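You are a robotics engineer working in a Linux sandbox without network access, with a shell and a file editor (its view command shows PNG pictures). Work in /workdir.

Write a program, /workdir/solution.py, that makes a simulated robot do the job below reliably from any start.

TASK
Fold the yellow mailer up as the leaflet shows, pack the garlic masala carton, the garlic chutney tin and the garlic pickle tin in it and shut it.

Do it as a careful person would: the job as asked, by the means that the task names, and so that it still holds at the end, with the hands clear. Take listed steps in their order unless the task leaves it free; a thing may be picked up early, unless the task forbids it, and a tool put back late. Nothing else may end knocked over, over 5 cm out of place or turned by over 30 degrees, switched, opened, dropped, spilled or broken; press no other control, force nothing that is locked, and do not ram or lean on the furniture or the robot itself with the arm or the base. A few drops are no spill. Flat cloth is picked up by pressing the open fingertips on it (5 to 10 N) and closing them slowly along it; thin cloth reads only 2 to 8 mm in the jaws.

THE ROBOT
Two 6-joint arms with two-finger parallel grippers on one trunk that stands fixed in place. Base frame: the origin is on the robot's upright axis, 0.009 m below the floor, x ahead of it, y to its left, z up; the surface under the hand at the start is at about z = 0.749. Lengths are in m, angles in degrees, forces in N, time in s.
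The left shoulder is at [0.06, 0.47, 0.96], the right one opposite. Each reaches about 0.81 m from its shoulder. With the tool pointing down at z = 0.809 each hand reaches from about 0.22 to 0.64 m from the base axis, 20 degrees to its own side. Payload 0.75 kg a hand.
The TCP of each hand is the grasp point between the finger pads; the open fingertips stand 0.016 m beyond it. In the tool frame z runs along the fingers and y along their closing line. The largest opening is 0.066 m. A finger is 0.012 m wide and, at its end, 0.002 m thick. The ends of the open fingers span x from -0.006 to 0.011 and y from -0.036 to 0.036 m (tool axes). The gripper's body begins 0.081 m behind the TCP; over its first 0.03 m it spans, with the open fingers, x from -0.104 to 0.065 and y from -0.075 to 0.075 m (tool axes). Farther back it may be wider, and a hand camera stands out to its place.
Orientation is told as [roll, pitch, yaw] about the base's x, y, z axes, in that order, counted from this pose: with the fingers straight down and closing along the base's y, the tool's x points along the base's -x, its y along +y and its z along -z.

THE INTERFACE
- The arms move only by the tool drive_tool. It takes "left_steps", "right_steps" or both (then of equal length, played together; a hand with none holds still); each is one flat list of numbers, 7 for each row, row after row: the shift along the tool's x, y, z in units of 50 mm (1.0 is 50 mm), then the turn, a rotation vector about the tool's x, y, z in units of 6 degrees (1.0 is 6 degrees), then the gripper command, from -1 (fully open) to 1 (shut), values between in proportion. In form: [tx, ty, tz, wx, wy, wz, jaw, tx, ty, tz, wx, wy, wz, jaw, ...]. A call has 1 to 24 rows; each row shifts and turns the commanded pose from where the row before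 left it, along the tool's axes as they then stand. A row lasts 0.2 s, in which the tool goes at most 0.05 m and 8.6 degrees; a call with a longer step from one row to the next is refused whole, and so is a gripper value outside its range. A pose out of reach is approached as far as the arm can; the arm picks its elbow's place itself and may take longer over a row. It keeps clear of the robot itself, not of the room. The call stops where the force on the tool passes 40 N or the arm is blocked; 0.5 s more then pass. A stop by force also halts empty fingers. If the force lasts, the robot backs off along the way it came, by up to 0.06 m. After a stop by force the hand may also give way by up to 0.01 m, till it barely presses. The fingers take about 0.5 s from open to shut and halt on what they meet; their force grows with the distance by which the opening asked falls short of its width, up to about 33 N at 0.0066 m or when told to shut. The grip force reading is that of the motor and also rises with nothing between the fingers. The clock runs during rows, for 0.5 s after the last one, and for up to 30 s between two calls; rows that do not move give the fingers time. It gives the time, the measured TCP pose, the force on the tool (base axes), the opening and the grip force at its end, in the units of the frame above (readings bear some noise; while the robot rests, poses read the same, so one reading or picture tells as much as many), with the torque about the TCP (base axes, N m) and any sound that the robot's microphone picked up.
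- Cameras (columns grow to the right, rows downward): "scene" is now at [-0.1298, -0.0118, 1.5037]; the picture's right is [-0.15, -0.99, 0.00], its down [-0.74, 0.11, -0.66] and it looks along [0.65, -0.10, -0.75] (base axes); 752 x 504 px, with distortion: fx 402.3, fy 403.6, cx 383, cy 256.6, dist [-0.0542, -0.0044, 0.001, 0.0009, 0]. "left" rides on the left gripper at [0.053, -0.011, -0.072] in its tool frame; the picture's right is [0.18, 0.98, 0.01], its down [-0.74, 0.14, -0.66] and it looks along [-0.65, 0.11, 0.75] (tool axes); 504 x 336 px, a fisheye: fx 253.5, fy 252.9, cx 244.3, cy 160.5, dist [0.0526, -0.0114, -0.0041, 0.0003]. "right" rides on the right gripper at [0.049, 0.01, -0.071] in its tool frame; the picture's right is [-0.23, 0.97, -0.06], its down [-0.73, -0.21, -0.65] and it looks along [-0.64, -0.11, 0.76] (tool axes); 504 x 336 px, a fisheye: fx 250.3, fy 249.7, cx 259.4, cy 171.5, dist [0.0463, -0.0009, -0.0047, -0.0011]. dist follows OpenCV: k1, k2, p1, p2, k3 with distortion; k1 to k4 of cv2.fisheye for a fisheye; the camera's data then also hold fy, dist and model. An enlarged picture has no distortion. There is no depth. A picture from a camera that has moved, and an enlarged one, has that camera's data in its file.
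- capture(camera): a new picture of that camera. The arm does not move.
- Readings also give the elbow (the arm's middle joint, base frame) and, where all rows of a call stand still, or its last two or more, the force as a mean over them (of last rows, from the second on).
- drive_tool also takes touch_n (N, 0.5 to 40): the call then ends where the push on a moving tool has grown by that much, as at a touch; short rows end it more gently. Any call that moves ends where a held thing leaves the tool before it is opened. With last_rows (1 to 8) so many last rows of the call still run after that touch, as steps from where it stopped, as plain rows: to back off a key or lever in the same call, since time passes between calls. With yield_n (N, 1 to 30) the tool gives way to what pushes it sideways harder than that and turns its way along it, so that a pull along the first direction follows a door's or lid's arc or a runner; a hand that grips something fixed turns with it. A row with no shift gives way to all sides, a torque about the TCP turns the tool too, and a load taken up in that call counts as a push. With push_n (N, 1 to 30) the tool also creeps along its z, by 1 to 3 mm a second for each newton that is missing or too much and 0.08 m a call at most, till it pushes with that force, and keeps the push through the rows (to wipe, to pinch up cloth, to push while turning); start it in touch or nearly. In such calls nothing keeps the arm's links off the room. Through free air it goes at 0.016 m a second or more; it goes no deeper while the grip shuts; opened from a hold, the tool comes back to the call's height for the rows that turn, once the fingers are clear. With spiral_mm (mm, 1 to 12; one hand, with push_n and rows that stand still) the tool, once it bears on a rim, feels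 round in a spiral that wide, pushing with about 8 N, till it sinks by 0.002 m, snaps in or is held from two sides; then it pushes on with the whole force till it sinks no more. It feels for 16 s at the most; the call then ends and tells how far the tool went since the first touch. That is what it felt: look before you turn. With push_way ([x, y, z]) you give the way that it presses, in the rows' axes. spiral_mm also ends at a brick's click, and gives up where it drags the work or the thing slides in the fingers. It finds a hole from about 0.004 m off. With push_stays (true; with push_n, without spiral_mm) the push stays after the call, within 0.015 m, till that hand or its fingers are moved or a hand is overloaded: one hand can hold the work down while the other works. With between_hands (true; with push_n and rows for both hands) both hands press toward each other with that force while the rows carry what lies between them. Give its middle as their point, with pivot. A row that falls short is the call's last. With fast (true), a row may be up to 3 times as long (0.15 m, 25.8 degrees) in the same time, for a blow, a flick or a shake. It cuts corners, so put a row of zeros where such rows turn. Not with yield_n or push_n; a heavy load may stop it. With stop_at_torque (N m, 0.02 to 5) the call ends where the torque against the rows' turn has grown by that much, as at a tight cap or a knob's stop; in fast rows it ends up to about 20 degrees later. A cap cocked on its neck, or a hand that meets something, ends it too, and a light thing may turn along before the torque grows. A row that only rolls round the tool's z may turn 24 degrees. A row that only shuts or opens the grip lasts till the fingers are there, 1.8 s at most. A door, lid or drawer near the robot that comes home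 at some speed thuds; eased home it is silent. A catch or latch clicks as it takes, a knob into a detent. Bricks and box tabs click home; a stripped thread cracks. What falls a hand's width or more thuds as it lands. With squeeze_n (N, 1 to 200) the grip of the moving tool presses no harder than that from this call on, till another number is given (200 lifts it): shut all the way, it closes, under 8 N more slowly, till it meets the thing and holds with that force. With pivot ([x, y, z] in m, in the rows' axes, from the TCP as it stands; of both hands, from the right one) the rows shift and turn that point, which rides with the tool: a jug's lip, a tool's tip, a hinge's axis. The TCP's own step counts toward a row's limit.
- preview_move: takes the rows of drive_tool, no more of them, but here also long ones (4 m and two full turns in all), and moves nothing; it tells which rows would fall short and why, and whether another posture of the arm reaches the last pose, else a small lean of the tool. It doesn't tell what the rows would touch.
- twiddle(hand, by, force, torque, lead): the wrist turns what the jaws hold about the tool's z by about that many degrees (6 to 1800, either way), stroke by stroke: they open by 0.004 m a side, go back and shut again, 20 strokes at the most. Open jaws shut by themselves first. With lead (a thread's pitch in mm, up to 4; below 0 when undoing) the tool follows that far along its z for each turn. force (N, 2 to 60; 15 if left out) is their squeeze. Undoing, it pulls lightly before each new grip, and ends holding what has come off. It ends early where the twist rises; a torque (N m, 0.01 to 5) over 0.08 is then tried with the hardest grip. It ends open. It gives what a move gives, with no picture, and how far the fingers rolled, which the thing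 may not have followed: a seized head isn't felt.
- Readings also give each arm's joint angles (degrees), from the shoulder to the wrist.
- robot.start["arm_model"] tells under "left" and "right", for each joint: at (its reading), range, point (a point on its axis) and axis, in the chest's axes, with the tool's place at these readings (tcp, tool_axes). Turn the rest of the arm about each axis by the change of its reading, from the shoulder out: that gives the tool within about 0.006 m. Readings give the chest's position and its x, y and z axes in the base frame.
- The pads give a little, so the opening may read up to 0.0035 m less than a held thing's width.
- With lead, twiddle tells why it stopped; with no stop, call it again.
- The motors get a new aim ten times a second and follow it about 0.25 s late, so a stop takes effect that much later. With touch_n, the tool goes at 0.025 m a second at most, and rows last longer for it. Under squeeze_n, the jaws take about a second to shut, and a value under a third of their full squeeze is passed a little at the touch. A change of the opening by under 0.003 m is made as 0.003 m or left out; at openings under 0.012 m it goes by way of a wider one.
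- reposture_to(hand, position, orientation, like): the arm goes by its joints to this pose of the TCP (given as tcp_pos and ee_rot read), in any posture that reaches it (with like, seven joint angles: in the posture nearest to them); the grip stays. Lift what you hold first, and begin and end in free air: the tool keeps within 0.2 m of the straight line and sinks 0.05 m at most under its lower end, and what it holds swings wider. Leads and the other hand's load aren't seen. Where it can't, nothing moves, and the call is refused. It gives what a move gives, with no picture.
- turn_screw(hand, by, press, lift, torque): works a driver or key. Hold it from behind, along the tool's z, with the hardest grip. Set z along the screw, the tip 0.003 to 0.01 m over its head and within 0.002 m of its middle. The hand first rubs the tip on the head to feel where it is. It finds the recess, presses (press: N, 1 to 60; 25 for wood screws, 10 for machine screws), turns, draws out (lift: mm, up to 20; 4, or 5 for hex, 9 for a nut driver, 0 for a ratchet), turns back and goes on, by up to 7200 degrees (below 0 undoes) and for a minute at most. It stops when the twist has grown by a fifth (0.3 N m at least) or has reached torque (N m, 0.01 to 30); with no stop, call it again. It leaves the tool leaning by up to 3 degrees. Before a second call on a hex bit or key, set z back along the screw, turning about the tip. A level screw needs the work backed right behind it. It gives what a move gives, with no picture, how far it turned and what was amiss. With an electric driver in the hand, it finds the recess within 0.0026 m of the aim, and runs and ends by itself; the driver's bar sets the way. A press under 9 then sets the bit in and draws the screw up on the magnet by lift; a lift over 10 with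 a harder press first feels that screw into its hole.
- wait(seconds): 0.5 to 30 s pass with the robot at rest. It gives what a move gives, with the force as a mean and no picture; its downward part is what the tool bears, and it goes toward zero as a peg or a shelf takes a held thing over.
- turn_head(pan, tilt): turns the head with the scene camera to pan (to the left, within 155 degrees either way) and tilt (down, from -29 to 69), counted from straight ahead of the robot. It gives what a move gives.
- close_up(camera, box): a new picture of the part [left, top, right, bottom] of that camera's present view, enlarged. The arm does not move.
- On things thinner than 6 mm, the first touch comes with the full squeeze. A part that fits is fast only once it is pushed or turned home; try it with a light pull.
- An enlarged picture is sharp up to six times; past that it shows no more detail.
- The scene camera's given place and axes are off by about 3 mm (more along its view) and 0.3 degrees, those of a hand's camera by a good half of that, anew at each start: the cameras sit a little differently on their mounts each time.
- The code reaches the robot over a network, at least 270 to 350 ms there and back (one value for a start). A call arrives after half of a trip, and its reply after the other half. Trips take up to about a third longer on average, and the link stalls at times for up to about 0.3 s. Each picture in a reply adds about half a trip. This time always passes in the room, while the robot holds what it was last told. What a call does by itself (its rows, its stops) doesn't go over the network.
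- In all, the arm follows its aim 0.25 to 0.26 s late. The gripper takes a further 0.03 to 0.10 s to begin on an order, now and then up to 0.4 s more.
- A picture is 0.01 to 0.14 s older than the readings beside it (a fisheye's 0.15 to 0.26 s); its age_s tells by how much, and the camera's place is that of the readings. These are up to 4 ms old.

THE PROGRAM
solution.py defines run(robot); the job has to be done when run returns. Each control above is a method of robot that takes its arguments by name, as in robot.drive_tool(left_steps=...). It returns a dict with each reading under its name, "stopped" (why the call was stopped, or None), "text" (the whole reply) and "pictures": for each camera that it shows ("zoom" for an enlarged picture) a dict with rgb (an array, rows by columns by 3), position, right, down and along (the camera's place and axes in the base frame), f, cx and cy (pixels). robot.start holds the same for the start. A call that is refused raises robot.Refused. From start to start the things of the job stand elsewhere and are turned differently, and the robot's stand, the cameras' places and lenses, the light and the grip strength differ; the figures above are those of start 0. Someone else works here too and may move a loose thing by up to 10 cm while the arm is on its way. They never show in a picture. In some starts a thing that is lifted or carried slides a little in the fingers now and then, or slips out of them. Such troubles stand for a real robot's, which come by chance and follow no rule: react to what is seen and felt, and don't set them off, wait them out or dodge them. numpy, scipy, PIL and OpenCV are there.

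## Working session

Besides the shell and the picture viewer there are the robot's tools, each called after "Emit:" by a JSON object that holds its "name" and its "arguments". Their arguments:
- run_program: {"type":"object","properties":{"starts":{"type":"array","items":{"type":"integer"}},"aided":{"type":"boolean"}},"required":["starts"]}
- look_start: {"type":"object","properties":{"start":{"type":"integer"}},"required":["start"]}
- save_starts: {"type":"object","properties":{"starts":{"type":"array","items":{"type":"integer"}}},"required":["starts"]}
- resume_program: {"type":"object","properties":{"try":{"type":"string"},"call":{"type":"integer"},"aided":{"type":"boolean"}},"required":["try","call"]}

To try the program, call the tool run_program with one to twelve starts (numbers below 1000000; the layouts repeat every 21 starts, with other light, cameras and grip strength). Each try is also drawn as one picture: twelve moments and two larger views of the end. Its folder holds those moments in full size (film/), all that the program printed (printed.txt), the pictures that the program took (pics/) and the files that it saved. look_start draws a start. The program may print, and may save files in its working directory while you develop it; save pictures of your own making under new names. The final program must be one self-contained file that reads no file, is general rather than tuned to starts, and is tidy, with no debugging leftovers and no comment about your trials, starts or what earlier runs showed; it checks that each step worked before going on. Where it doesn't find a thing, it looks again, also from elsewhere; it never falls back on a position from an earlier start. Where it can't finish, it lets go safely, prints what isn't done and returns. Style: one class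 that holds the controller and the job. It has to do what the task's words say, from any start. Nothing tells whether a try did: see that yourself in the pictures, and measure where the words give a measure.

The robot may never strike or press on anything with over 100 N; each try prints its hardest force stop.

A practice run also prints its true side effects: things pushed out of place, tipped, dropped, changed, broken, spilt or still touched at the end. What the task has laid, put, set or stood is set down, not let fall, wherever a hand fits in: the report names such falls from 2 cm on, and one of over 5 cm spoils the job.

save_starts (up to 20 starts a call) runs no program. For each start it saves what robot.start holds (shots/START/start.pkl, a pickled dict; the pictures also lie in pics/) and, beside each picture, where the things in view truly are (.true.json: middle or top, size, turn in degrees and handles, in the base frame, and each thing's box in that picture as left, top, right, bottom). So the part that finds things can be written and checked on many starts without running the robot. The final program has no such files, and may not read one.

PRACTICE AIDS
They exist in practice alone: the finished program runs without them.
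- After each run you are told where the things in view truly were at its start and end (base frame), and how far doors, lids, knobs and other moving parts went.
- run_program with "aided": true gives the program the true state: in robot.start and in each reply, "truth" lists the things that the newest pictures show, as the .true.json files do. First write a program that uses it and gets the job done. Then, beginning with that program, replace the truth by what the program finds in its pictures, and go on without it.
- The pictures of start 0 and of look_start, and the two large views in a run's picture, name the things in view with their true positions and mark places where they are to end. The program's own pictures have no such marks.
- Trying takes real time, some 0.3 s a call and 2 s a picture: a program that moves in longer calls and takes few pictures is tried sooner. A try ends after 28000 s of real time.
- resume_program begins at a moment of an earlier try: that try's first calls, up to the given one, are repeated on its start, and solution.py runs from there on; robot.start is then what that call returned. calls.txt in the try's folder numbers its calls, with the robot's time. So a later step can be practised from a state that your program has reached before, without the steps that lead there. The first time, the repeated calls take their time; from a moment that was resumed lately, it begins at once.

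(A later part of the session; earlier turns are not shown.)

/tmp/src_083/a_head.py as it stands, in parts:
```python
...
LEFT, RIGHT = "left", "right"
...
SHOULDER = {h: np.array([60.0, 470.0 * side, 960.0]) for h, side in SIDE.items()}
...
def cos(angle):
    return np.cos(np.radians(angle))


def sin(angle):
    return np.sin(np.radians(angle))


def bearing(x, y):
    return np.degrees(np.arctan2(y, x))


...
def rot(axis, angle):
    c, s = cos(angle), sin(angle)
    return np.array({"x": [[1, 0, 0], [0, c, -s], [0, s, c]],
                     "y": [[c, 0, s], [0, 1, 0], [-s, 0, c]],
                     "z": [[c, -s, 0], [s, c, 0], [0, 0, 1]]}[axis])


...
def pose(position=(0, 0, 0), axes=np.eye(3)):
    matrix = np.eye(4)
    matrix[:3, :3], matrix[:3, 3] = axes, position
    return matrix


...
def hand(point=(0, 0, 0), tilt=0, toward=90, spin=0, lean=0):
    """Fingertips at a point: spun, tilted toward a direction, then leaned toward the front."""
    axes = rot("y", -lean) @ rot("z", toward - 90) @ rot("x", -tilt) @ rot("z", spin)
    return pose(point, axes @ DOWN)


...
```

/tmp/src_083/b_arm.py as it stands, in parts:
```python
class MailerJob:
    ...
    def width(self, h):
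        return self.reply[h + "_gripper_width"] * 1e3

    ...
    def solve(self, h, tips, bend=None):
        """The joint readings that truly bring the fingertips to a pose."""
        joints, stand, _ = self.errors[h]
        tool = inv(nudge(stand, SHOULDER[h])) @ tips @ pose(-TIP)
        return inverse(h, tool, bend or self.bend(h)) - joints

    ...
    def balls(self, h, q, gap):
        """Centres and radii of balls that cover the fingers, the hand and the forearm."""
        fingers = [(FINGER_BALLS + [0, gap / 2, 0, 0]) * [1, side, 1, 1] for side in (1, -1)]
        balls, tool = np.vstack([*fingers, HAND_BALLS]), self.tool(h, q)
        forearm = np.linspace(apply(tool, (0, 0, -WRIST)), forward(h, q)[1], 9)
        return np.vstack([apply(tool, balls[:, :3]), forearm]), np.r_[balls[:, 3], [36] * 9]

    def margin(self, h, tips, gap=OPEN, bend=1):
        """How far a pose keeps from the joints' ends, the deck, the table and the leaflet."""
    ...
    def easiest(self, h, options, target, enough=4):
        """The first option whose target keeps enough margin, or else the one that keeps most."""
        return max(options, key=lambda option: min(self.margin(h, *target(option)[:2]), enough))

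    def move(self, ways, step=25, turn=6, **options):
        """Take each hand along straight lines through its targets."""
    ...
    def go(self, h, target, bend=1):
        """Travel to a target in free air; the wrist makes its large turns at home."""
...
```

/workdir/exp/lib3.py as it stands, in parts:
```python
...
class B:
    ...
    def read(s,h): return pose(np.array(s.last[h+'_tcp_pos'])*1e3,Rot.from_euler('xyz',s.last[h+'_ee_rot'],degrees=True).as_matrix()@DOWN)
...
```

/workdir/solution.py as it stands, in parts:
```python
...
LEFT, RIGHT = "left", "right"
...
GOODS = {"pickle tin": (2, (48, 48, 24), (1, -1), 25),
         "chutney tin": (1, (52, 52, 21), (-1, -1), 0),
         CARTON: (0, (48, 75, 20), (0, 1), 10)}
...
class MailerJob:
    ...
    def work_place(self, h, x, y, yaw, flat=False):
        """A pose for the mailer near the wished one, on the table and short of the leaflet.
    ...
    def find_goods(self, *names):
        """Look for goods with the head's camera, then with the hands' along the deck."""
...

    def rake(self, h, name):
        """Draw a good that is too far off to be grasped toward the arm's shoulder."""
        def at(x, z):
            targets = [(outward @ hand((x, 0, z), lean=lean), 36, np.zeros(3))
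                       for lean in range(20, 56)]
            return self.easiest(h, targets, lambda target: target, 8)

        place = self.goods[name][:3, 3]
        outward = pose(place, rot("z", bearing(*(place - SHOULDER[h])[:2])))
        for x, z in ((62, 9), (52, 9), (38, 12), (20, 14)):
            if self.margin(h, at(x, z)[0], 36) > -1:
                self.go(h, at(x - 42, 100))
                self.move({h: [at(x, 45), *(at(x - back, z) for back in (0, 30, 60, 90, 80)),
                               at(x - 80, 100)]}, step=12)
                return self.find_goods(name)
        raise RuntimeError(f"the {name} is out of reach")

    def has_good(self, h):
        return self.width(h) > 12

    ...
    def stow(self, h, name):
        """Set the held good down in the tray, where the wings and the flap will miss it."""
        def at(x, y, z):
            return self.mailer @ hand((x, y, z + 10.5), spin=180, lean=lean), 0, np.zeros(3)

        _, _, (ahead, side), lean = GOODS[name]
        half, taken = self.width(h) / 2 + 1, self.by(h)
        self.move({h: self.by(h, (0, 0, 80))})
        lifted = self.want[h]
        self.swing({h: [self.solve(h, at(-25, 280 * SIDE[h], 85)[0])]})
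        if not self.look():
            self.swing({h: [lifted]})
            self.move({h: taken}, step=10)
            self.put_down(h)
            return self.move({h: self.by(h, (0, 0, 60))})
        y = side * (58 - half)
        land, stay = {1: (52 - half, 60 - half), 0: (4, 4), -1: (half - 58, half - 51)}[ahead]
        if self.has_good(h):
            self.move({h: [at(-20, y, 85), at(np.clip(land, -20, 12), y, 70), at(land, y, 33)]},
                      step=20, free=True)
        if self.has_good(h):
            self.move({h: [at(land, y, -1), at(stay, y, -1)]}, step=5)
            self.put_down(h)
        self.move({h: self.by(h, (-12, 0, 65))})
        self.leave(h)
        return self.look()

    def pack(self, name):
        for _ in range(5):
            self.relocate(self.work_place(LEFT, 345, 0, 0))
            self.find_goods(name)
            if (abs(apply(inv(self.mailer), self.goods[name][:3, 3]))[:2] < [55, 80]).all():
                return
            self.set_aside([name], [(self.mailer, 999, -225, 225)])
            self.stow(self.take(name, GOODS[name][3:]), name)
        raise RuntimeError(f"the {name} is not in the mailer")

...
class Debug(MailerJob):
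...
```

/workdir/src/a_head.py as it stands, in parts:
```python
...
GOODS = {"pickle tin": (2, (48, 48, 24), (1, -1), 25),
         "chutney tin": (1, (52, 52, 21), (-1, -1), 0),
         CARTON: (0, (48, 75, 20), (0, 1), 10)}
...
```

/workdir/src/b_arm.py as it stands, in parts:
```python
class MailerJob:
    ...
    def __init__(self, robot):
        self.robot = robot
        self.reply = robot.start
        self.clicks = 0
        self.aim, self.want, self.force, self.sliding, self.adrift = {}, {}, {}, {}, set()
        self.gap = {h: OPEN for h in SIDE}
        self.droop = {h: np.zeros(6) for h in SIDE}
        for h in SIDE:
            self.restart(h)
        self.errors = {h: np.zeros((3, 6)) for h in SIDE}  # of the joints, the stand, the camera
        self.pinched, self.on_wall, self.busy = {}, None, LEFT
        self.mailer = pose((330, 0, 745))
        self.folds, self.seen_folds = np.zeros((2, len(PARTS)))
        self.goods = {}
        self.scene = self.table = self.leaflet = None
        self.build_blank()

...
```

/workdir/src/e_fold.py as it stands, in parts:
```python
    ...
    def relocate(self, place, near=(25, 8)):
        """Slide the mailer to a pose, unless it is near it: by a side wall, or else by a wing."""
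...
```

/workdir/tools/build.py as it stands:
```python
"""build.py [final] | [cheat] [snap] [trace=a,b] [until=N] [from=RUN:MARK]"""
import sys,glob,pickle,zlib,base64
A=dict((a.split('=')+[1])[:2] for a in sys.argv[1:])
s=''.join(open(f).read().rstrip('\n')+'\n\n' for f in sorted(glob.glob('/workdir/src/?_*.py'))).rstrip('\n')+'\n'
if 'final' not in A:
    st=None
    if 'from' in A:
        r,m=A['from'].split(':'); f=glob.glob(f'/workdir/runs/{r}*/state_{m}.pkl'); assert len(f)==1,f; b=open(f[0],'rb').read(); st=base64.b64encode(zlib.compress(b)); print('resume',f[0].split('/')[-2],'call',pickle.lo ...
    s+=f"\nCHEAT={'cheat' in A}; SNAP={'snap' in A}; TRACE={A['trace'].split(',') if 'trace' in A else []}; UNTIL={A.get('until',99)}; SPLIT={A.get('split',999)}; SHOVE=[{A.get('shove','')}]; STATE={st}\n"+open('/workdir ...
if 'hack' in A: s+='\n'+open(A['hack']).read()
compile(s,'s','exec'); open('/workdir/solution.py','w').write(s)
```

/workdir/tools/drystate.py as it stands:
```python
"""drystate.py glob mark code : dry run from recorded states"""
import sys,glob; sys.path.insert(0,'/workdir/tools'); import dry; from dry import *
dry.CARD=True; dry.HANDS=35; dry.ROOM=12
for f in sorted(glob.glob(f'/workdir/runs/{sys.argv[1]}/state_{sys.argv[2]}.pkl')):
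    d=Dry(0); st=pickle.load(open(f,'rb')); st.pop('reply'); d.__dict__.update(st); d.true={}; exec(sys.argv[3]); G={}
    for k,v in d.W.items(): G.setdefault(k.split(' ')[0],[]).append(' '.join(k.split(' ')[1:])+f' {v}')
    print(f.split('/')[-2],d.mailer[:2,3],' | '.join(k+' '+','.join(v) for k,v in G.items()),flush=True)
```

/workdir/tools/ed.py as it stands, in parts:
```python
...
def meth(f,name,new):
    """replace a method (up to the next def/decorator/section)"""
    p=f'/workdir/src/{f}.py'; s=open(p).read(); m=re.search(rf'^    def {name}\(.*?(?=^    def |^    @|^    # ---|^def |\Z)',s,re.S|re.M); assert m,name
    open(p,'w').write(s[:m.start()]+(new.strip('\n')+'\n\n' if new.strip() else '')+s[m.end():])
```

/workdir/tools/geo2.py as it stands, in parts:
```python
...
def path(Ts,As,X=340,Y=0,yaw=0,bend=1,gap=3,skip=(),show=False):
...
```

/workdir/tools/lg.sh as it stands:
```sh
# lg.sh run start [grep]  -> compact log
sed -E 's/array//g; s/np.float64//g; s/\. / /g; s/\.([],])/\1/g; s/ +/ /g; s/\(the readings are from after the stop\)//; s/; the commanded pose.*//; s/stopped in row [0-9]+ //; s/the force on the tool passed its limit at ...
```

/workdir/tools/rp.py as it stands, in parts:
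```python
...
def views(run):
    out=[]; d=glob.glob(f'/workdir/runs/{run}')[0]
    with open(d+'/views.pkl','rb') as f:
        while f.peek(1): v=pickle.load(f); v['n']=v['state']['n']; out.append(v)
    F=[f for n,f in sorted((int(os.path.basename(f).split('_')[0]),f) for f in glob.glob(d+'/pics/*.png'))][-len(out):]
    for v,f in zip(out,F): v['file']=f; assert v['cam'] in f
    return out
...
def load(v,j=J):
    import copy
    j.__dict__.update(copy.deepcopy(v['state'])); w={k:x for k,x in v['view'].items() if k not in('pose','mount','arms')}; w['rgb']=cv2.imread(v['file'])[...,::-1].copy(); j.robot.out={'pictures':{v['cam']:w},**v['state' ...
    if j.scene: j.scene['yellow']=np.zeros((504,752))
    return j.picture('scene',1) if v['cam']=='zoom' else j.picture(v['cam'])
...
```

```bash
cd /workdir
W=190 bash tools/lg.sh 083 76 '.' | sed -n '1,200p' | grep -v 'calibrate' | head -24; cat tools/debug.py | head -70
```

```text
1 1s ANCHOR survey:2.home:3 left [0 -0 -0 -0 -0 0] [-0.1 -0.1 -0 -0 -0 0 ]
2 2s ANCHOR survey:2.home:3 right [0 0 -0 0 -0 -0] [0 0 -0 0 -0 -0]
6 6s look survey:3.find_blank:8 True met0.99 M[238.5 32.9 739.8 22.7] err[-0.5 3.9 1.8 0.7] 
7 6s look survey:3.find_blank:9 True met1.00 M[238.4 32.9 739.6 22.7] err[-0.6 3.9 1.6 0.7] 
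11 12s sight left met1.00 [1 10.9 -0.7 2.8 1.9 2.7]
14 16s sight left met0.99 [1.6 1 -0.2 -0.4 0.1 0.1]
17 21s sight left met0.91 [-1.8 5.2 -1.2 1.5 0.9 0.4]
20 27s sight left met0.78 [0.3 -0.3 -0 -0.3 0.1 0.1]
23 31s sight left met0.97 [0.8 -0.7 0.3 0 0.3 0 ]
26 34s sight left met0.92 [-0 0.4 2 0.2 0.1 0.1]
29 39s sight left met0.92 [-0.4 1.2 -0.5 -0.3 -0.2 -0.2]
32 45s sight left met1.00 [-0.5 0 0.2 0.1 -0 -0 ]
34 50s errors left [-0.2 0.4 0.4 -0.8 2.2 3.1 7.2 0.1 5 -0 0 0 0.6 1.7 -0.5 -0.2 -0.1 -0 ]
38 54s sight right met1.00 [-0.6 2.7 -0.2 -1.1 2.1 -1.7]
41 58s sight right met0.96 [0.6 1 0.3 -0.6 -0 -0 ]
44 63s sight right met0.94 [-0.6 -2 -0.3 -0.2 0.3 -0.1]
47 69s sight right met0.99 [-0 -0 -0.6 0.2 0.4 0.1]
50 73s sight right met0.97 [0.6 0.8 0.1 0.1 0.1 -0 ]
53 77s sight right met0.90 [0.6 -0.7 0.3 0.2 -0.1 0.1]
56 82s sight right met0.99 [-0.3 0.8 0.2 -0.2 0.1 -0 ]
59 88s sight right met0.99 [-0.8 0.4 0.1 -0.1 -0.3 -0 ]
61 93s errors right [0.1 0.8 -0.8 0.6 2.3 1.7 6.7 2.1 3.8 0.3 0.2 0 1.2 1.3 1.7 -0.1 -0.2 0 ]
61 93s table 16.99999966021216 [111.6 -5.9 739.6] leaflet (([603.2, 210.5]), (16.059987307160636))
61 93s MARK 0


# ======================= debug layer =======================
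import pickle, time, traceback, sys, zlib, base64
np.set_printoptions(precision=1, suppress=True, linewidth=220)
TN={'back wall':'back','front wall':'front','lid':'lid','tuck flap':'flap','back ear':'back_ear','front ear':'front_ear','lid wing':'wing','outer wall':'outer','wall top':'top','inner wall':'inner'}
SH=['_','b','f','l','k','Lw','Rw','Lbe','Rbe','Lfe','Rfe','Lo','Ro','Lt','Rt','Li','Ri']
LOG=open('log.txt','w',buffering=1)
class Counted:
    def __init__(s,r,n): s.r=r; s.n=n; s.start=r.start; s.Refused=r.Refused; s.last=r.start; s.t=0
    def __getattr__(s,k):
        def f(**kw):
            s.last=o=getattr(s.r,k)(**kw); s.n+=1; s.t=o.get('clock',s.t)
            if o.get('stopped') or o.get('heard') or any(w in o['text'] for w in('out of reach','held thing')):
                print(f'{s.n}   !!',where(),o.get('stopped'),o.get('heard'),*[l[:200] for l in o['text'].split('\n') if 'out of reach' in l],file=LOG)
            return o
        return f
def where():
    f=sys._getframe(1); o=[]
    while f:
        if f.f_code.co_qualname.startswith('MailerJob.') and f.f_code.co_name not in('run','move','play','send','swing','zoom','picture'): o.append(f'{f.f_code.co_name}:{f.f_lineno-f.f_code.co_firstlineno}')
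        f=f.f_back
    return '.'.join(o[::-1])
def truth_of(T):
    F=np.full(len(PARTS),np.nan); M=None; G={}
    for t in T or []:
        n=t['name']
        if n=='yellow mailer': M=np.r_[np.array(t['centre'])*1e3,(t['yaw']+270)%360-180,t.get('tilt',0)]
        elif n.startswith('garlic'): G[n[7:]]=np.r_[np.array(t['centre'])*1e3,t['yaw'],t.get('tilt',0)]
        elif n.startswith('yellow mailer') and 'now' in t: F[part(TN[n[14:].replace('left ','').replace('right ','')],-1 if 'right' in n else 1)]=t['now']
    return M,F,G
class Debug(MailerJob):
    def log(s,*a): print(s.robot.n,f'{s.robot.t:.0f}s',*a,file=LOG)
    def state(s):
        d={k:v for k,v in s.__dict__.items() if k not in('robot','map','points','outward','owner','cut')}; d['n']=s.robot.n
        d['reply']={k:v for k,v in s.reply.items() if k not in('pictures','arm_model','truth')}
        if s.scene: d['scene']={k:v for k,v in s.scene.items() if k not in('rgb','yellow')}
        return d
    def picture(s,camera,box=None):
        v=super().picture(camera,box)
        with open('views.pkl','ab') as f: pickle.dump(dict(state=s.state(),cam=camera if box is None else 'zoom',where=where(),view={k:x for k,x in v.items() if k not in('rgb','yellow')},truth=s.robot.last.get('truth')),f)
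        return v
    def align(s,*a):
        o=super().align(*a); s.met=o[2]; return o
    def versus(s):
        M,F,G=truth_of(s.robot.last.get('truth')); est=np.r_[s.mailer[:3,3],heading(s.mailer)]
        return f'M{est}'+(f' err{est-M[:4]}'+(f' TILT{M[4]}' if M[4]>1 else '') if M is not None else '')+' '+' '.join(f'{n}{a:.0f}'+('' if np.isnan(b) or abs(a-b)<1.5 else f'({b:.0f}{"!!"*int(abs(a-b)>6)})') for n,a,b in zip(SH,s.folds,F) if abs(a)>2.5 or abs(b)>2.5)
    def look(s,h=LEFT,*c,height=0,**u):
        s.args=(h,height,u)
        try: o=super().look(h,*c,height=height,**u)
        except RuntimeError:
            s.log('LOOK FAILED',where(),f'met{s.met:.2f}',s.versus())
            if not CHEAT or height: raise
            o=True
        else: s.log('look',where(),o,f'met{s.met:.2f}',s.versus())
        if CHEAT:
            M,F,G=truth_of(s.robot.last.get('truth')); bad=abs(s.folds-F)>6; s.folds[bad]=F[bad]
            if M is not None and norm(M[:2]-s.mailer[:2,3])>18: s.mailer=pose([*M[:2],s.mailer[2,3]],rot('z',M[3])); s.log('CHEAT pose')
        return o
    def spot(s,name,*a):
        o=super().spot(name,*a); G=truth_of(s.robot.last.get('truth'))[2].get(name)
        s.log('spot',where(),name,o and np.r_[s.goods[name][:2,3],heading(s.goods[name])].round(),'true',G); return o
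    def sighting(s,h,*a):
        o=super().sighting(h,*a); s.log('sight',h,f'met{s.met:.2f}',o and difference(s.camera(h,o['joints'],np.eye(4)),o['tool'])); return o
    def calibrate(s,h): super().calibrate(h); s.log('errors',h,s.errors[h].ravel())
    def pinch(s,h,name,*a,**k):
        o=super().pinch(h,name,*a,**k); s.log('pinch',h,name,o,f'{s.width(h):.1f}'); return o
    def anchor(s,h):
        d=lambda: difference(forward(h,s.want[h])[0],s.reading(h)); a=d()
        try: super().anchor(h)
```

```bash
cd /workdir && W=170 bash tools/lg.sh 083 76 'make_room' | head -14; echo; W=200 bash tools/lg.sh 083 77 'pack.*(chutney|!!)|MARK 1[01]|shut_lid' | head -14; echo; W=200 bash tools/lg.sh 083 72 'spot pack|shut_lid' | head -14
```

```text
458 1071s look pack:7.stow:10 True met0.71 M[329.2 5 732.6 -0.2] err[-2.8 3 0.6 -0.2] b89 f91 Lbe97 Rbe91 Lfe88 Rfe85 Lo89 Ro89 Lt81(88!!) Rt91 Li88(91) Ri95(89)
466 1088s look pack:7.stow:25 True met0.72 M[329.3 5 732.6 -0.1] err[-2.7 3 0.6 -0.1] b89 f91 Lbe98 Rbe91 Lfe88 Rfe85 Lo89 Ro89 Lt80(88!!) Rt92(90) Li88 Ri95(89)
468 1091s MARK 10
468 1091s STEP packing the chutney tin
469 1091s spot pack:3.find_goods:4 chutney tin [330 -465 0] true [330 -472 740 82 0]
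472 1096s spot pack:7.take:11 chutney tin [327 -467 0] true [330 -472 740 82 0]
478 1106s look pack:7.stow:10 True met0.73 M[329.3 5 732.6 -0.1] err[-2.7 3 0.6 -0.1] b89 f91 Lbe98 Rbe90 Lfe88 Rfe84 Lo89 Ro89 Lt80(88!!) Rt91 Li88(91) Ri95(89)
486 1123s look pack:7.stow:25 True met0.71 M[329.3 5.1 732.6 -0.1] err[-2.7 3.1 0.6 -0.1] b89 f91 Lbe98 Rbe90 Lfe88 Rfe84 Lo89 Ro89 Lt79(88!!) Rt92(90) Li88(91) Ri95(89!!)
488 1126s spot pack:3.find_goods:4 chutney tin [323 -27 90] true [306 -31 743 -178 0]
488 1126s MARK 11
499 1145s look pack:7.stow:10 True met0.72 M[329.3 5 732.6 -0.1] err[-2.7 3 0.6 -0.1] b89 f91 Lbe98 Rbe90 Lfe88 Rfe84 Lo89 Ro89 Lt79(88!!) Rt91 Li87(91) Ri95
507 1162s look pack:7.stow:25 True met0.68 M[329.2 5.1 732.6 -0.2] err[-2.8 3.1 0.6 -0.2] b89 f91(89) Lbe100 Rbe91 Lfe88 Rfe84 Lo89 Ro89 Lt78(88!!) Rt91 Li87(91) Ri95
603 1440s > shut_lid:6.tuck_flap:22.cup:1 r w40.8 off[3.9 -5.8 3.3] F9 TRUE[361 -1 732 15 0] b89.4 f89.4 k120.5 Lw88.8 Rw88.9
608 !! shut_lid:6.tuck_flap:25.cup:1 (right hand): the held thing left the tool

421 1001s spot pack:3.find_goods:4 pickle tin [322 480 0] true [326 477 755 -72 0]
425 1010s spot pack:7.take:11 pickle tin [319 478 180] true [326 477 755 -72 0]
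441 1040s spot pack:3.find_goods:4 pickle tin [388 -43 135] true [384 -47 758 -135 0]
442 1040s spot pack:3.find_goods:4 chutney tin [462 -406 90] true [463 -410 752 7 0]
445 1045s spot pack:7.take:11 chutney tin [460 -405 90] true [463 -410 752 7 0]
461 1074s spot pack:3.find_goods:4 chutney tin [339 -42 90] true [325 -44 755 115 0]
462 1074s spot pack:3.find_goods:4 masala carton [613 -284 31] true [613 -290 753 -149 0]
467 1088s spot pack:7.take:11 masala carton [610 -286 31] true [613 -290 753 -149 0]
484 1125s spot pack:3.find_goods:4 masala carton [360 27 0] true [354 23 756 178 0]
577 1387s > shut_lid:6.tuck_flap:22.cup:1 r w39.3 off[2.7 -2.2 -1.3] F10 TRUE[360 2 744 15 0] b89.4 f89.1 l3.7 k129.7 Lw89.1 Rw89.7
582 !! shut_lid:6.tuck_flap:25.cup:1 (right hand): the held thing left the tool
583 !! shut_lid:6.tuck_flap:25.cup:1 (right hand): the held thing left the tool
585 1407s > shut_lid:6.tuck_flap:25.cup:1 r w38.7 off[-3.6 -0.4 -4.8] F7 TRUE[360 2 744 16 0] b91.2 f89.4 l76.2 k131.5 Lw89.1 Rw89.7
587 1410s > shut_lid:6.tuck_flap:28.cup:1 r w40.8 off[-2.1 -2 -3.9] F10 TRUE[357 -1 744 15 0] b91.1 f89.0 l74.8 k109.2 Lw89.1 Rw89.7
```

```bash
cd /workdir && grep -n -B6 -A8 '!! raise_wall' runs/083_start82/log.txt | cut -c1-210 | head -24
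```

```text
44-141 265s look raise_wall:30 True met0.96 M[389.2  68.7 741.7 -20.8] err[-0.8  6.7 -0.3  0.2] b84 Lbe-3 Rbe4
45-141 265s MARK 2
46-141 265s STEP raising the front wall
47-145 276s look raise_wall:9.hold:15 True met0.97 M[389.2  68.7 741.7 -20.8] err[-0.8  6.7 -0.3  0.2] b84 Lbe-5 Rbe4
48-149 282s look raise_wall:9.hold:19 True met0.97 M[389.6  69.2 741.7 -20.8] err[-1.4  7.2 -0.3  0.2] b84 Lbe-6 Rbe4
49-158 303s look raise_wall:12.lift_edge:35 True met0.96 M[389.3  69.3 741.7 -20.7] err[-1.7  7.3 -0.3  0.3] b84 Lbe-6 Rbe4 Lfe25(28)
50:162   !! raise_wall:16.pinch:12 stopped in row 4 (left hand): the force on the tool passed its limit at 49 N (the readings are from after the stop); the commanded pose is now the measured one None
51-167 325s ANCHOR let_go:13.home:3 left [ 0. -0.  0. -0. -0. -0.] [-0.1  0.5  0.3  0.  -0.1 -0.1]
52-173 336s ANCHOR let_go:13.home:3 right [-0. -0.  0. -0.  0. -0.] [ 0.4 -0.2  0.3  0.1 -0.2 -0. ]
53-175 338s look take_stock:7 True met0.96 M[389.2  69.4 741.7 -20.8] err[-0.8  7.4 -0.3  0.2] b84 Lbe-6 Rbe4 Lfe25(28)
54-175 338s STEP raising the front wall
55-177 342s look raise_wall:9.hold:15 True met0.96 M[389.2  69.4 741.7 -20.8] err[-0.8  7.4 -0.3  0.2] b84 Lbe-6 Rbe4 Lfe25
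56-181 348s look raise_wall:9.hold:19 True met0.96 M[389.2  69.4 741.7 -20.8] err[-0.8  6.4 -0.3  0.2] b84 Lbe-6 Rbe4 Lfe25
57:185   !! raise_wall:16.pinch:13 stopped in row 1 (left hand): the held thing left the tool; the commanded pose is now the measured one None
58-187 361s pinch left front_ear True 1.8
59-190 366s ANCHOR raise_wall:19.home:3 right [-0. -0.  0. -0.  0. -0.] [-0.7 -1.3 -0.3 -0.2  0.3  0. ]
60-202 407s look raise_wall:30 True met0.93 M[345.4   2.6 741.7   2.8] err[-1.6  7.6 -0.3 -0.2] b80 f86 Lbe-6 Rbe3 Lfe4 Rfe-4
61-202 407s MARK 3
62-202 407s STEP folding the left ears in
63-204 412s look fold_ears:1.hold:15 True met0.94 M[345.3   2.5 741.7   2.9] err[-1.7  7.5 -0.3 -0.1] b80 f86 Lbe-7 Rbe4 Lfe4 Rfe-5
64-208 418s look fold_ears:1.hold:19 True met0.92 M[345.3   2.9 741.7   2.9] err[-1.7  6.9 -0.3 -0.1] b80 f86 Lbe-7 Rbe3 Lfe4 Rfe-5
65-216 438s pinch left back_ear True 1.8
```

```bash
cd /workdir && export OMP_NUM_THREADS=1 && grep -E 'spot|!!' runs/083_start76/log.txt | cut -c1-150 | head -12; cat > tools/goods.py <<'EOF'
"""goods.py GLOB [all]: true goods in the mailer's frame over time (changes only)"""
import sys,glob,pickle,numpy as np
np.set_printoptions(precision=0,suppress=True)
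for f in sorted(glob.glob(f'/workdir/runs/{sys.argv[1]}/views.pkl')):
    fh=open(f,'rb'); last={}; out=[]; size={}
    while True:
        try: r=pickle.load(fh)
        except EOFError: break
        T={t['name']:t for t in r['truth'] or []}; m=T.get('yellow mailer')
        if not m: continue
        a=np.radians(m['yaw']+90); R=np.array([[np.cos(a),np.sin(a)],[-np.sin(a),np.cos(a)]])
        for n,t in T.items():
            if n.startswith('garlic'):
                p=R@(np.array(t['centre'][:2])-m['centre'][:2])*1e3; k=n.split()[1][:4]
                if (abs(p)<[60,90]).all() and (k not in last or abs(p-last[k]).max()>2.2):
                    out.append(f"{k}{p}"+(f"d{t['size'][0]*1e3:.0f}" if k not in last else f"@{r['state']['n']}:{r['where'][:22]}")); last[k]=p
    print(f.split('/')[-2],' '.join(out).replace('. ',' ').replace('.]',']').replace('[ ','['))
EOF
python tools/goods.py '083_*'; python tools/goods.py '075_*'
```

```text
62 93s spot make_room:4.find_goods:4 pickle tin [ 587. -183.    0.] true [ 586. -187.  748.   95.    0.]
62 93s spot make_room:4.find_goods:4 chutney tin [ 678. -159.    0.] true [ 678. -166.  747.   42.    0.]
62 93s spot make_room:4.find_goods:4 masala carton [428. 326.  63.] true [430. 324. 746.  62.   0.]
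66 102s spot make_room:5.set_aside:21.take:11 pickle tin [ 585. -182.    0.] true [ 586. -187.  748.   95.    0.]
76 119s spot make_room:5.set_aside:39.find_goods:4 pickle tin [ 611. -288.    0.] true [ 610. -294.  748.   94.    0.]
80 129s spot make_room:5.set_aside:21.take:11 chutney tin [ 718. -128.   27.] true [ 729. -129.  747.   42.    0.]
83 134s spot make_room:5.set_aside:21.take:26.find_goods:4 chutney tin [ 753. -105.    0.] true [ 754. -111.  747.   42.    0.]
85 134s spot make_room:4.find_goods:4 pickle tin [ 611. -288.    0.] true [ 610. -294.  748.   94.    0.]
85 134s spot make_room:4.find_goods:4 chutney tin [ 753. -105.    0.] true [ 754. -111.  747.   42.    0.]
85 134s spot make_room:4.find_goods:4 masala carton [428. 327.  62.] true [430. 324. 746.  62.   0.]
87 134s spot make_room:4.find_goods:4 pickle tin [ 611. -288.    0.] true [ 610. -294.  748.   94.    0.]
87 134s spot make_room:4.find_goods:4 chutney tin [ 753. -105.    0.] true [ 754. -111.  747.   42.    0.]
083_start71 pick[28 -32]d51 chut[-22 -32]d56 pick[32 -32]@447:pack:7.stow:25.look:13 masa[2 33]d74 masa[-1 32]@502:fold_wing:8.look:13 masa[-1 35]@570:shut_lid:6.tuck_flap:2
083_start72 pick[35 -34]d44 chut[-24 -34]d52 masa[1 33]d73 chut[-25 -37]@587:shut_lid:6.tuck_flap:2
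083_start73 pick[32 -33]d45 chut[-24 -35]d48 masa[2 33]d79 masa[2 36]@584:shut_lid:15.lid_is_shu
083_start74 pick[33 -29]d52 chut[-23 -32]d54 masa[5 37]d70 masa[1 36]@493:fold_wing:1.relocate:1 masa[1 38]@580:shut_lid:6.tuck_flap:2 chut[-25 -33]@587:shut_lid:15.lid_is_shu pick[30 -29]@587:shut_lid:15.lid_is_shu
083_start75 pick[33 -34]d50 chut[-23 -30]d52 masa[3 29]d75
083_start76 
083_start77 pick[33 -33]d48 chut[-26 -33]d52 masa[3 33]d81 chut[-32 -33]@522:fold_wing:1.relocate:1 pick[27 -34]@522:fold_wing:1.relocate:1 masa[1 34]@559:fold_wing:1.relocate:1 masa[0 36]@612:shut_lid:6.tuck_flap:2 pick[24 -32]@612:shut_lid:6.tuck_flap:2
083_start78 pick[35 -32]d45 chut[-19 -31]d55 masa[1 30]d80 chut[-23 -31]@477:fold_wing:1.relocate:1 pick[31 -33]@477:fold_wing:1.relocate:1 masa[1 33]@565:shut_lid:6.tuck_flap:2
083_start79 pick[31 -30]d47 chut[-28 -33]d48 masa[3 34]d77 masa[4 36]@574:shut_lid:6.tuck_flap:2
083_start80 pick[33 -32]d51 chut[-24 -36]d49 masa[2 35]d73 masa[-1 36]@537:fold_wing:1.relocate:1 pick[31 -31]@622:shut_lid:6.tuck_flap:2
083_start81 pick[32 -33]d50 chut[-20 -31]d54 masa[7 33]d75 chut[-23 -29]@485:fold_wing:1.relocate:1 pick[30 -32]@485:fold_wing:1.relocate:1
083_start82 pick[33 -32]d51 chut[-26 -33]d53 masa[3 31]d80 masa[1 31]@608:shut_lid:6.tuck_flap:2 chut[-28 -33]@608:shut_lid:6.tuck_flap:2 pick[30 -33]@615:shut_lid:15.lid_is_shu
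075_start63 pick[31 -33]d51 chut[-26 -34]d51 masa[1 30]d77
075_start64 pick[33 -31]d50 chut[-26 -31]d49 masa[0 32]d71 masa[-2 31]@506:fold_wing:1.relocate:7 chut[-27 -35]@511:fold_wing:1.relocate:7 pick[32 -34]@539:fold_wing:8.look:13
075_start65 pick[30 -31]d50 chut[-27 -28]d55 masa[1 30]d79 chut[-28 -31]@550:fold_flap:4.turn:13 pick[27 -33]@550:fold_flap:4.turn:13
075_start66 pick[30 -30]d50 chut[-23 -28]d54 masa[2 37]d72 masa[1 35]@552:fold_wing:2.grab_wall: pick[31 -32]@583:fold_flap:7.look:13
075_start67 pick[31 -31]d51 chut[-20 -31]d56 pick[34 -31]@456:pack:7.stow:25.look:13 masa[5 32]d73
075_start68 pick[34 -34]d49 chut[-26 -32]d54 masa[1 29]d79 masa[1 32]@576:shut_lid:7.tuck_flap:1
075_start69 pick[36 -31]d46 chut[-27 -29]d53 masa[2 31]d79 masa[-0 31]@518:fold_wing:1.relocate:7
075_start70 pick[34 -32]d47 chut[-19 -32]d54 masa[5 33]d72 chut[-19 -35]@539:fold_wing:5.turn:13 chut[-16 -34]@573:shut_lid:7.tuck_flap:1 masa[1 32]@576:shut_lid:7.tuck_flap:1 chut[-28 -34]@576:shut_lid:7.tuck_flap:1 pick[31 -35]@633:shut_lid:3.lid_is_shut chut[-30 -36]@643:shut_lid:7.tuck_flap:1 pick[30 -38]@708:shut_lid:3.lid_is_shut chut[-34 -38]@717:shut_lid:7.tuck_flap:1 pick[27 -39]@717:shut_lid:7.tuck_flap:1 chut[-31 -38]@720:shut_lid:7.tuck_flap:1 masa[5 32]@722:shut_lid:7.tuck_flap:1 pick[31 -39]@722:shut_lid:7.tuck_flap:1 chut[-32 -41]@785:shut_lid:7.tuck_flap:1 pick[30 -41]@788:shut_lid:7.tuck_flap:1 pick[28 -44]@855:shut_lid:7.tuck_flap:1 masa[6 30]@911:shut_lid:3.lid_is_shut chut[-33 -44]@925:shut_lid:7.tuck_flap:1 pick[26 -46]@925:shut_lid:7.tuck_flap:1 chut[-31 -46]@967:shut_lid:3.lid_is_shut pick[27 -48]@981:shut_lid:7.tuck_flap:1 masa[9 31]@1009:shut_lid:7.tuck_flap:1 chut[-33 -45]@1009:shut_lid:7.tuck_flap:1 chut[-34 -48]@1031:shut_lid:7.tuck_flap:1 pick[26 -50]@1036:shut_lid:7.tuck_flap:1
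```

```bash
cd /workdir && export OMP_NUM_THREADS=1 && sed -n '158,164p;182,186p' runs/083_start82/calls.txt | cut -c1-330; sed -n '70,140p' tools/debug.py | cut -c1-260; python tools/build.py final; python tools/drystate.py '083_start8*' 2 'd.raise_wall(sorted(SIDE,key=lambda h:-d.mailer[1,3]*SIDE[h])[0],"front")' 2>&1 | cut -c1-500 | tail -4
```

```text
158 303.2 s close_up
159 309.5 s drive_tool
160 312.7 s drive_tool
161 313.9 s drive_tool
162 315.8 s drive_tool
163 317.7 s drive_tool
164 319.9 s drive_tool
182 352.2 s drive_tool
183 353.5 s drive_tool
184 355.2 s drive_tool
185 356.9 s drive_tool
186 358.7 s drive_tool
        try: super().anchor(h)
        except s.robot.Refused as e: s.log('ANCHOR REFUSED',where(),a,e); raise
        if '.go:' not in where() and 'calibrate' not in where(): s.log('ANCHOR',where(),h,a,d())
    def play(s,plan,**k):
        w=where()
        if not any(t in w for t in TRACE): return super().play(plan,**k)
        n=999 if '.go:' in w or 'home' in w else SPLIT
        for i in range(0,len(plan),n):
            super().play(plan[i:i+n],**(k if i+n>=len(plan) else {a:b for a,b in k.items() if a not in('still','free')}))
            if SNAP: s.zoom(50)
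            M,F,G=truth_of(s.robot.last.get('truth'))
            s.log('   >',w,*[f'{h[0]} w{s.width(h):.1f} off{(apply(s.tool(h,s.joints(h)),TIP)-s.tips(h)[:3,3])@s.mailer[:3,:3]} F{norm(s.reply[h+"_ft_force"]):.0f}' for h in plan[0]],f'TRUE{M} '+' '.join(f'{n}{b:.1f}' for n,b in zip(SH[:7] if s.done>12 else SH
    def survey(s):
        if STATE:
            s.__dict__.update(pickle.loads(zlib.decompress(base64.b64decode(STATE)))); s.robot.n=s.n; s.scene['yellow']=np.zeros((504,752))
            if not s.__dict__.get('raw'): s.adrift=set(); s.raw=1; s.droop={h:d-[0,.55,.3,0,0,0] for h,d in s.droop.items()}
        else:
            s.done=0; s.raw=1; s.order=None; super().survey(); s.log('table',heading(s.table),s.table[:3,3],'leaflet',s.leaflet is not None and (s.leaflet[:2,3],heading(s.leaflet))); s.mark()
    def shove(s):
        if not SHOVE or s.on_wall: return
        seed=int(abs(sum(s.robot.start['left_joint angles']))*10); r=np.random.default_rng(seed+s.done)
        if s.done not in np.random.default_rng(seed).choice(SHOVE,3,replace=False): return
        old=s.mailer; a=r.uniform(0,360); d=np.r_[50*cos(a),85*sin(a),0,0,0,r.uniform(-15,15)]; new=nudge(d,old[:3,3])@old; new[0,3]=np.clip(new[0,3],300,410); new[1,3]=np.clip(new[1,3],-100,100)
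        s.log('SHOVE',d); s.home(LEFT,RIGHT); s.relocate(new); s.home(LEFT,RIGHT); s.mailer=old; s.log('SHOVED')
    def mark(s): pickle.dump(s.state(),open(f'state_{s.done}.pkl','wb')); s.log('MARK',s.done)
    def steps(s):
        s.order=s.order or [(n,f.__name__,*a) for n,f,*a in super().steps()]
        def do(n,f,*a): s.log('STEP',n); getattr(s,f)(*a); s.done+=1; s.shove(); s.mark()
        return [(str(k+1),do,*st) for k,st in enumerate(s.order) if s.done<=k<UNTIL]
def run(robot):
    try: Debug(Counted(robot,0)).run()
    except Exception: traceback.print_exc(file=LOG); print(traceback.format_exc()[-500:])
083_start80 [340.   0.] 
083_start81 [340.   0.] 
083_start82 [340.   0.] 
```

```bash
cd /workdir && export OMP_NUM_THREADS=1 && awk '$1>=507 && $1<=524' runs/083_start77/log.txt | cut -c1-130; cat > /tmp/e.py <<'EOF'
import sys; sys.path.insert(0,'/workdir/tools'); from ed import *
sub('d_goods','''        land, stay = {1: (52 - half, 60 - half), 0: (4, 4), -1: (half - 58, half - 51)}[ahead]
''','''        stay = {1: 60 - half, 0: 6, -1: 62 - half - self.back_row}[ahead]
        land = stay - 9 * abs(ahead)
        if ahead > 0:
            self.back_row = self.width(h)
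''')
sub('d_goods','''self.relocate(self.work_place(LEFT, 345, 0, 0))''','''self.relocate(self.work_place(LEFT, 356, 0, 0), (10, 6))''')
sub('a_head','''        self.goods = {}
''','''        self.goods, self.back_row = {}, 0
''')
sub('a_head','(-1, -1), 0),','(-1, -1), 8),')
meth('d_goods','rake','''
    def rake(self, h, name):
        """Draw a good that is too far off to be grasped nearer, by its far side or by its top."""
        def at(x, z):
            targets = [(outward @ hand((x, 0, z), lean=lean), gap, np.zeros(3))
                       for lean in range(20, 58)]
            return self.easiest(h, targets, lambda target: target, 8)

        place = self.goods[name][:3, 3]
        outward = pose(place, rot("z", bearing(*(place - SHOULDER[h])[:2])))
        for x, z, gap in ((62, 9, 36), (52, 9, 36), (38, 12, 36), (20, 14, 30), (8, 14, 16),
                          (-4, 14, 16), (-14, 14, 12)):
            if self.margin(h, *at(x, z)[:2]) > -1:
                self.go(h, at(x - 42, 100))
                self.move({h: [at(x, 45), *(at(x - back, z) for back in (0, 30, 60, 90, 80)),
                               at(x - 80, 100)]}, step=12)
                return self.find_goods(name)
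        raise RuntimeError(f"the {name} is out of reach")
''')
EOF
python /tmp/e.py; python tools/build.py final; cat tools/dryall.sh; python tools/drystate.py '083_start76' 0 'd.goods={"chutney tin":pose((753,-105,738))}; d.find_goods=lambda *a:0; m=d.move; d.move=lambda w,**k:(print([(t[0][:3,3].round(),round(np.degrees(np.arccos(-t[0][2,2]))),round(d.margin("right",*t[:2]))) for t in w["right"]]),m(w,**k)); d.rake("right","chutney tin")' 2>&1 | tail -3 | cut -c1-700
```

```text
507 1162s look pack:7.stow:25 True met0.68 M[329.2   5.1 732.6  -0.2] err[-2.8  3.1  0.6 -0.2] b89 f91(89) Lbe100 Rbe91 Lfe88 Rfe8
509 1165s spot pack:3.find_goods:4 masala carton [342.  41. 180.] true [335.  35. 744.   0.   0.]
509 1165s MARK 12
509 1165s STEP folding the left wing
512 1175s look fold_wing:1.relocate:7.grab_wall:10 True met0.68 M[329.2   5.1 732.6  -0.2] err[-2.8  3.1  0.6 -0.2] b89 f91 Lbe100
517 1182s look fold_wing:1.relocate:7.grab_wall:7 True met0.70 M[328.5   5.4 732.6  -0.3] err[-3.5  3.4  0.6 -0.3] b89 f91(89) Lbe
522 1191s look fold_wing:1.relocate:17 True met0.67 M[351.8  -4.4 732.6  -2.8] err[-3.2  3.6  0.6  0.2] b90 f91(89) Lbe100 Rbe93 L
export OMP_NUM_THREADS=1; cd /workdir; A=${1:-0}; B=${2:-20}
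python tools/dry.py "range($A,$B,2)" > /tmp/d0.txt 2>&1 & python tools/dry.py "range($A+1,$B,2)" > /tmp/d1.txt 2>&1; wait
cat /tmp/d0.txt /tmp/d1.txt | sed -E 's/ \| (fold_ears.turn|crease_side.turn|roll_side|roll_side.leave|roll_side.push_over|roll_side.close_wall) hands [0-9]*//g; s/ \| shut_lid(.cup)? r j3 1[0-9]//g; s/~[lr]  8( \| )?//g; s/[mcp]->\[[-0-9. ]*\] 0( \| )?//g; s/\. +/ /g' | cut -c1-400
    p=s.true[n][0]; s.true[n]=(pose(-70*unit((p[:3,3]-SHOULDER[h])*[1,1,0]))@p,s.true[n][1]); s.W['RAKE '+n]=0; super().rake(h,n)
      ~~~~~~^^^
KeyError: 'chutney tin'Traceback (most recent call last):
  File "/tmp/e.py", line 9, in <module>
    sub('a_head','''        self.goods = {}
    ~~~^^^^^^^^^^^^^^^^^^^^^^^^^^^^^^^^^^^^
    ''','''        self.goods, self.back_row = {}, 0
    ^^^^^^^^^^^^^^^^^^^^^^^^^^^^^^^^^^^^^^^^^^^^^^^^
    ''')
    ^^^^
  File "/workdir/tools/ed.py", line 3, in sub
    p=f'/workdir/src/{f}.py' if '/' not in f else f; s=open(p).read(); assert s.count(a)>=1 and (n==0 or s.count(a)==n),(f,a,s.count(a)); open(p,'w').write(s.replace(a,b))
                                                                              ^^^^^^^^^^^^^^^^^^^^^^^^^^^^^^^^^^^^^^^^^
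AssertionError: ('a_head', '        self.goods = {}\n', 0)
```

```bash
cd /workdir && export OMP_NUM_THREADS=1 && python - <<'EOF'
s=open('/tmp/e.py').read()
i=s.index("sub('a_head','''        self.goods")
s=s.split('\n')[0]+'\n'+s[i:].replace("sub('a_head','''        self.goods","sub('b_arm','''        self.goods")
exec(s)
EOF
python tools/build.py final; python tools/drystate.py '083_start76' 0 'd.goods={"chutney tin":pose((753,-105,738))}; d.true={"chutney tin":(pose((753,-105,738)),50)}; d.find_goods=lambda *a:0; m=d.move; d.move=lambda w,**k:(print([(t[0][:3,3].round(),round(np.degrees(np.arccos(-t[0][2,2]))),round(d.margin("right",*t[:2]))) for t in w["right"]]),m(w,**k)); d.rake("right","chutney tin")' 2>&1 | tail -3 | cut -c1-700; bash tools/dryall.sh 2>&1 | grep -o 'pack[^|]*' | sed -E 's/ -?[0-9]+(,|$| $)/\1/g' | sort | uniq -c | sort -rn | head
```

```text
                                                                                                                ~~~~~~~~~~~~^^^^^
  File "job", line 892, in rake
RuntimeError: the chutney tin is out of reach
```

```bash
cd /workdir && export OMP_NUM_THREADS=1 && head -c 900 /tmp/d0.txt; cat > /tmp/t.py <<'EOF'
place=np.array((753,-105,738.)); h='right'; outward = pose(place, rot("z", bearing(*(place - SHOULDER[h])[:2])))
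print(norm((place-SHOULDER[h])[:2]))
for x in (8,-4,-14,-20):
  for lean in (50,56,60,64,68):
    t=outward@hand((x,0,14),lean=lean); q=d.solve(h,t,1); c,r=d.balls(h,q,12)
    print(x,lean,q.round(),(c[:,2]-r-738).min().round(), round(d.margin(h,t,12)))
EOF
python tools/drystate.py '083_start76' 0 'exec(open("/tmp/t.py").read())'; python - <<'EOF'
import pickle,glob
s=pickle.load(open(sorted(glob.glob('/workdir/shots/*/start.pkl'))[0],'rb'))
a=s['arm_model']['right']; print([j['range'] for j in (a['joints'] if 'joints' in a else a)])
EOF
```

```text
0 [ 385. -123.  -14.   -9.] [347.   1.] ~l  8 | ~r  8
2 [253.  16.   5.   5.] [345.   0.] ~l  8 | ~r  8
4 [311. 142.  12.   9.] [345.   0.] ~l  8 | ~r  8
6 [351.  81.   8.  13.] [345.   0.] ~l  8 | ~r  8
8 [343.  29.  26.  37.] [345.   0.] ~l  8 | ~r  8 | RAKE masala carton 0
10 [290.  19.   5.   7.] [345.   0.] ~l  8 | ~r  8
12 [ 270. -105.   11.    5.] [345.   0.] ~l  8 | ~r  8
14 [276.  27.  30.   3.] [345.   0.] ~l  8 | ~r  8 | make_room.set_aside r roll 5 | make_room.set_aside.put_down r roll 5
16 [305.  78.  17.  13.] [345.   0.] ~l  8 | ~r  8
18 [291. -30.  15.  13.] [345.   0.] ~l  8 | ~r  8
783.2458107133417
8 50 [28. 84. 12. -1. 31. -1.] 13.0 -14
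8 56 [28. 86. 12. -1. 23. -1.] 4.0 -16
8 60 [28. 88. 12. -1. 18. -1.] -4.0 -18
8 64 [28. 83. 24. -2.  7. -1.] -11.0 -13
8 68 [ 28.  82.  29. -10.  -1.   7.] -18.0 -12
-4 50 [28. 85. 12. -1. 31. -1.] 12.0 -15
-4 56 [28. 80. 26. -1. 16. -1.] 3.0 -10
-4 60 [28. 77. 33. -2.  7. -1.] -4.0 -7
-4 64 [28. 77. 38. -7. -0.  4.] -11.0 -12
-4 68 [  28.   77.   40. -179.    3.  176.] -18.0 -10
-14 50 [28. 79. 23. -1. 25. -1.] 11.0 -9
-14 56 [28. 74. 37. -2. 10. -1.] 3.0 -4
-14 60 [28. 73. 42. -3.  3.  1.] -4.0 -9
-14 64 [  28.   73.   45. -175.   -0.  172.] -11.0 -12
-14 68 [  28.   73.   47. -179.    6.  177.] -18.0 -10
-20 50 [28. 75. 32. -1. 21. -1.] 11.0 -5
-20 56 [28. 72. 42. -2.  8. -1.] 3.0 -4
-20 60 [28. 71. 46. -5.  1.  3.] -4.0 -11
-20 64 [  28.   71.   49. -178.    2.  175.] -11.0 -10
-20 68 [  28.   72.   51. -180.    8.  177.] -18.0 -10
083_start76 [238.  33.] Traceback (most recent call last):
  File "<stdin>", line 3, in <module>
TypeError: string indices must be integers, not 'str'
```

```bash
cd /workdir && python - <<'EOF'
import pickle,glob
s=pickle.load(open(sorted(glob.glob('/workdir/shots/*/start.pkl'))[0],'rb'))
a=s['arm_model']['right']; print(a.keys()); print(a['range'])
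EOF
grep -h "out of reach" runs/077_start70/log.txt | head -2 | cut -c1-400
```

```text
dict_keys(['at', 'range', 'point', 'axis', 'slides', 'tcp', 'tool_axes'])
[[-175.0, 175.0], [-104.0, 70.0], [0.0, 0.0], [2.0, 178.0], [-175.0, 175.0], [-105.0, 126.0], [-175.0, 175.0]]
727   !! let_go:12.leave:5 None None right hand out of reach, approached as far as the arm can: row 3 (row 3: the arm is stretched; short by 0.006 m and 0.0 degrees)
757   !! shut_lid:15.lid_is_shut:3.go:11 None None right hand out of reach, approached as far as the arm can: row 5 (row 5: joint 2 at its end (1 is at the shoulder); short by 0.007 m and 3.0 degrees)
```

```bash
cd /workdir
cat > /tmp/h6.py <<'EOF'
_mr=Debug.make_room
def make_room(s):
    s.find_goods(*GOODS)
    for n,g in list(s.goods.items()):
        if g[1,3]<0 and norm((g[:3,3]-SHOULDER[RIGHT])[:2])>650:
            s.rake(RIGHT,n); globals()['UNTIL']=1; raise SystemError
    _mr(s)
Debug.make_room=make_room
EOF
python tools/build.py snap trace=pinch,rake until=3 hack=/tmp/h6.py && sed -i 's/(62, 9, 36), (52, 9, 36), (38, 12, 36), (20, 14, 30), (8, 14, 16),/(-12, 14, 12),/' solution.py && grep -n -A2 'for x, z, gap' solution.py
```

```text
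884:        for x, z, gap in ((-12, 14, 12),
885-                          (-4, 14, 16), (-14, 14, 12)):
886-            if self.margin(h, *at(x, z)[:2]) > -1:
```

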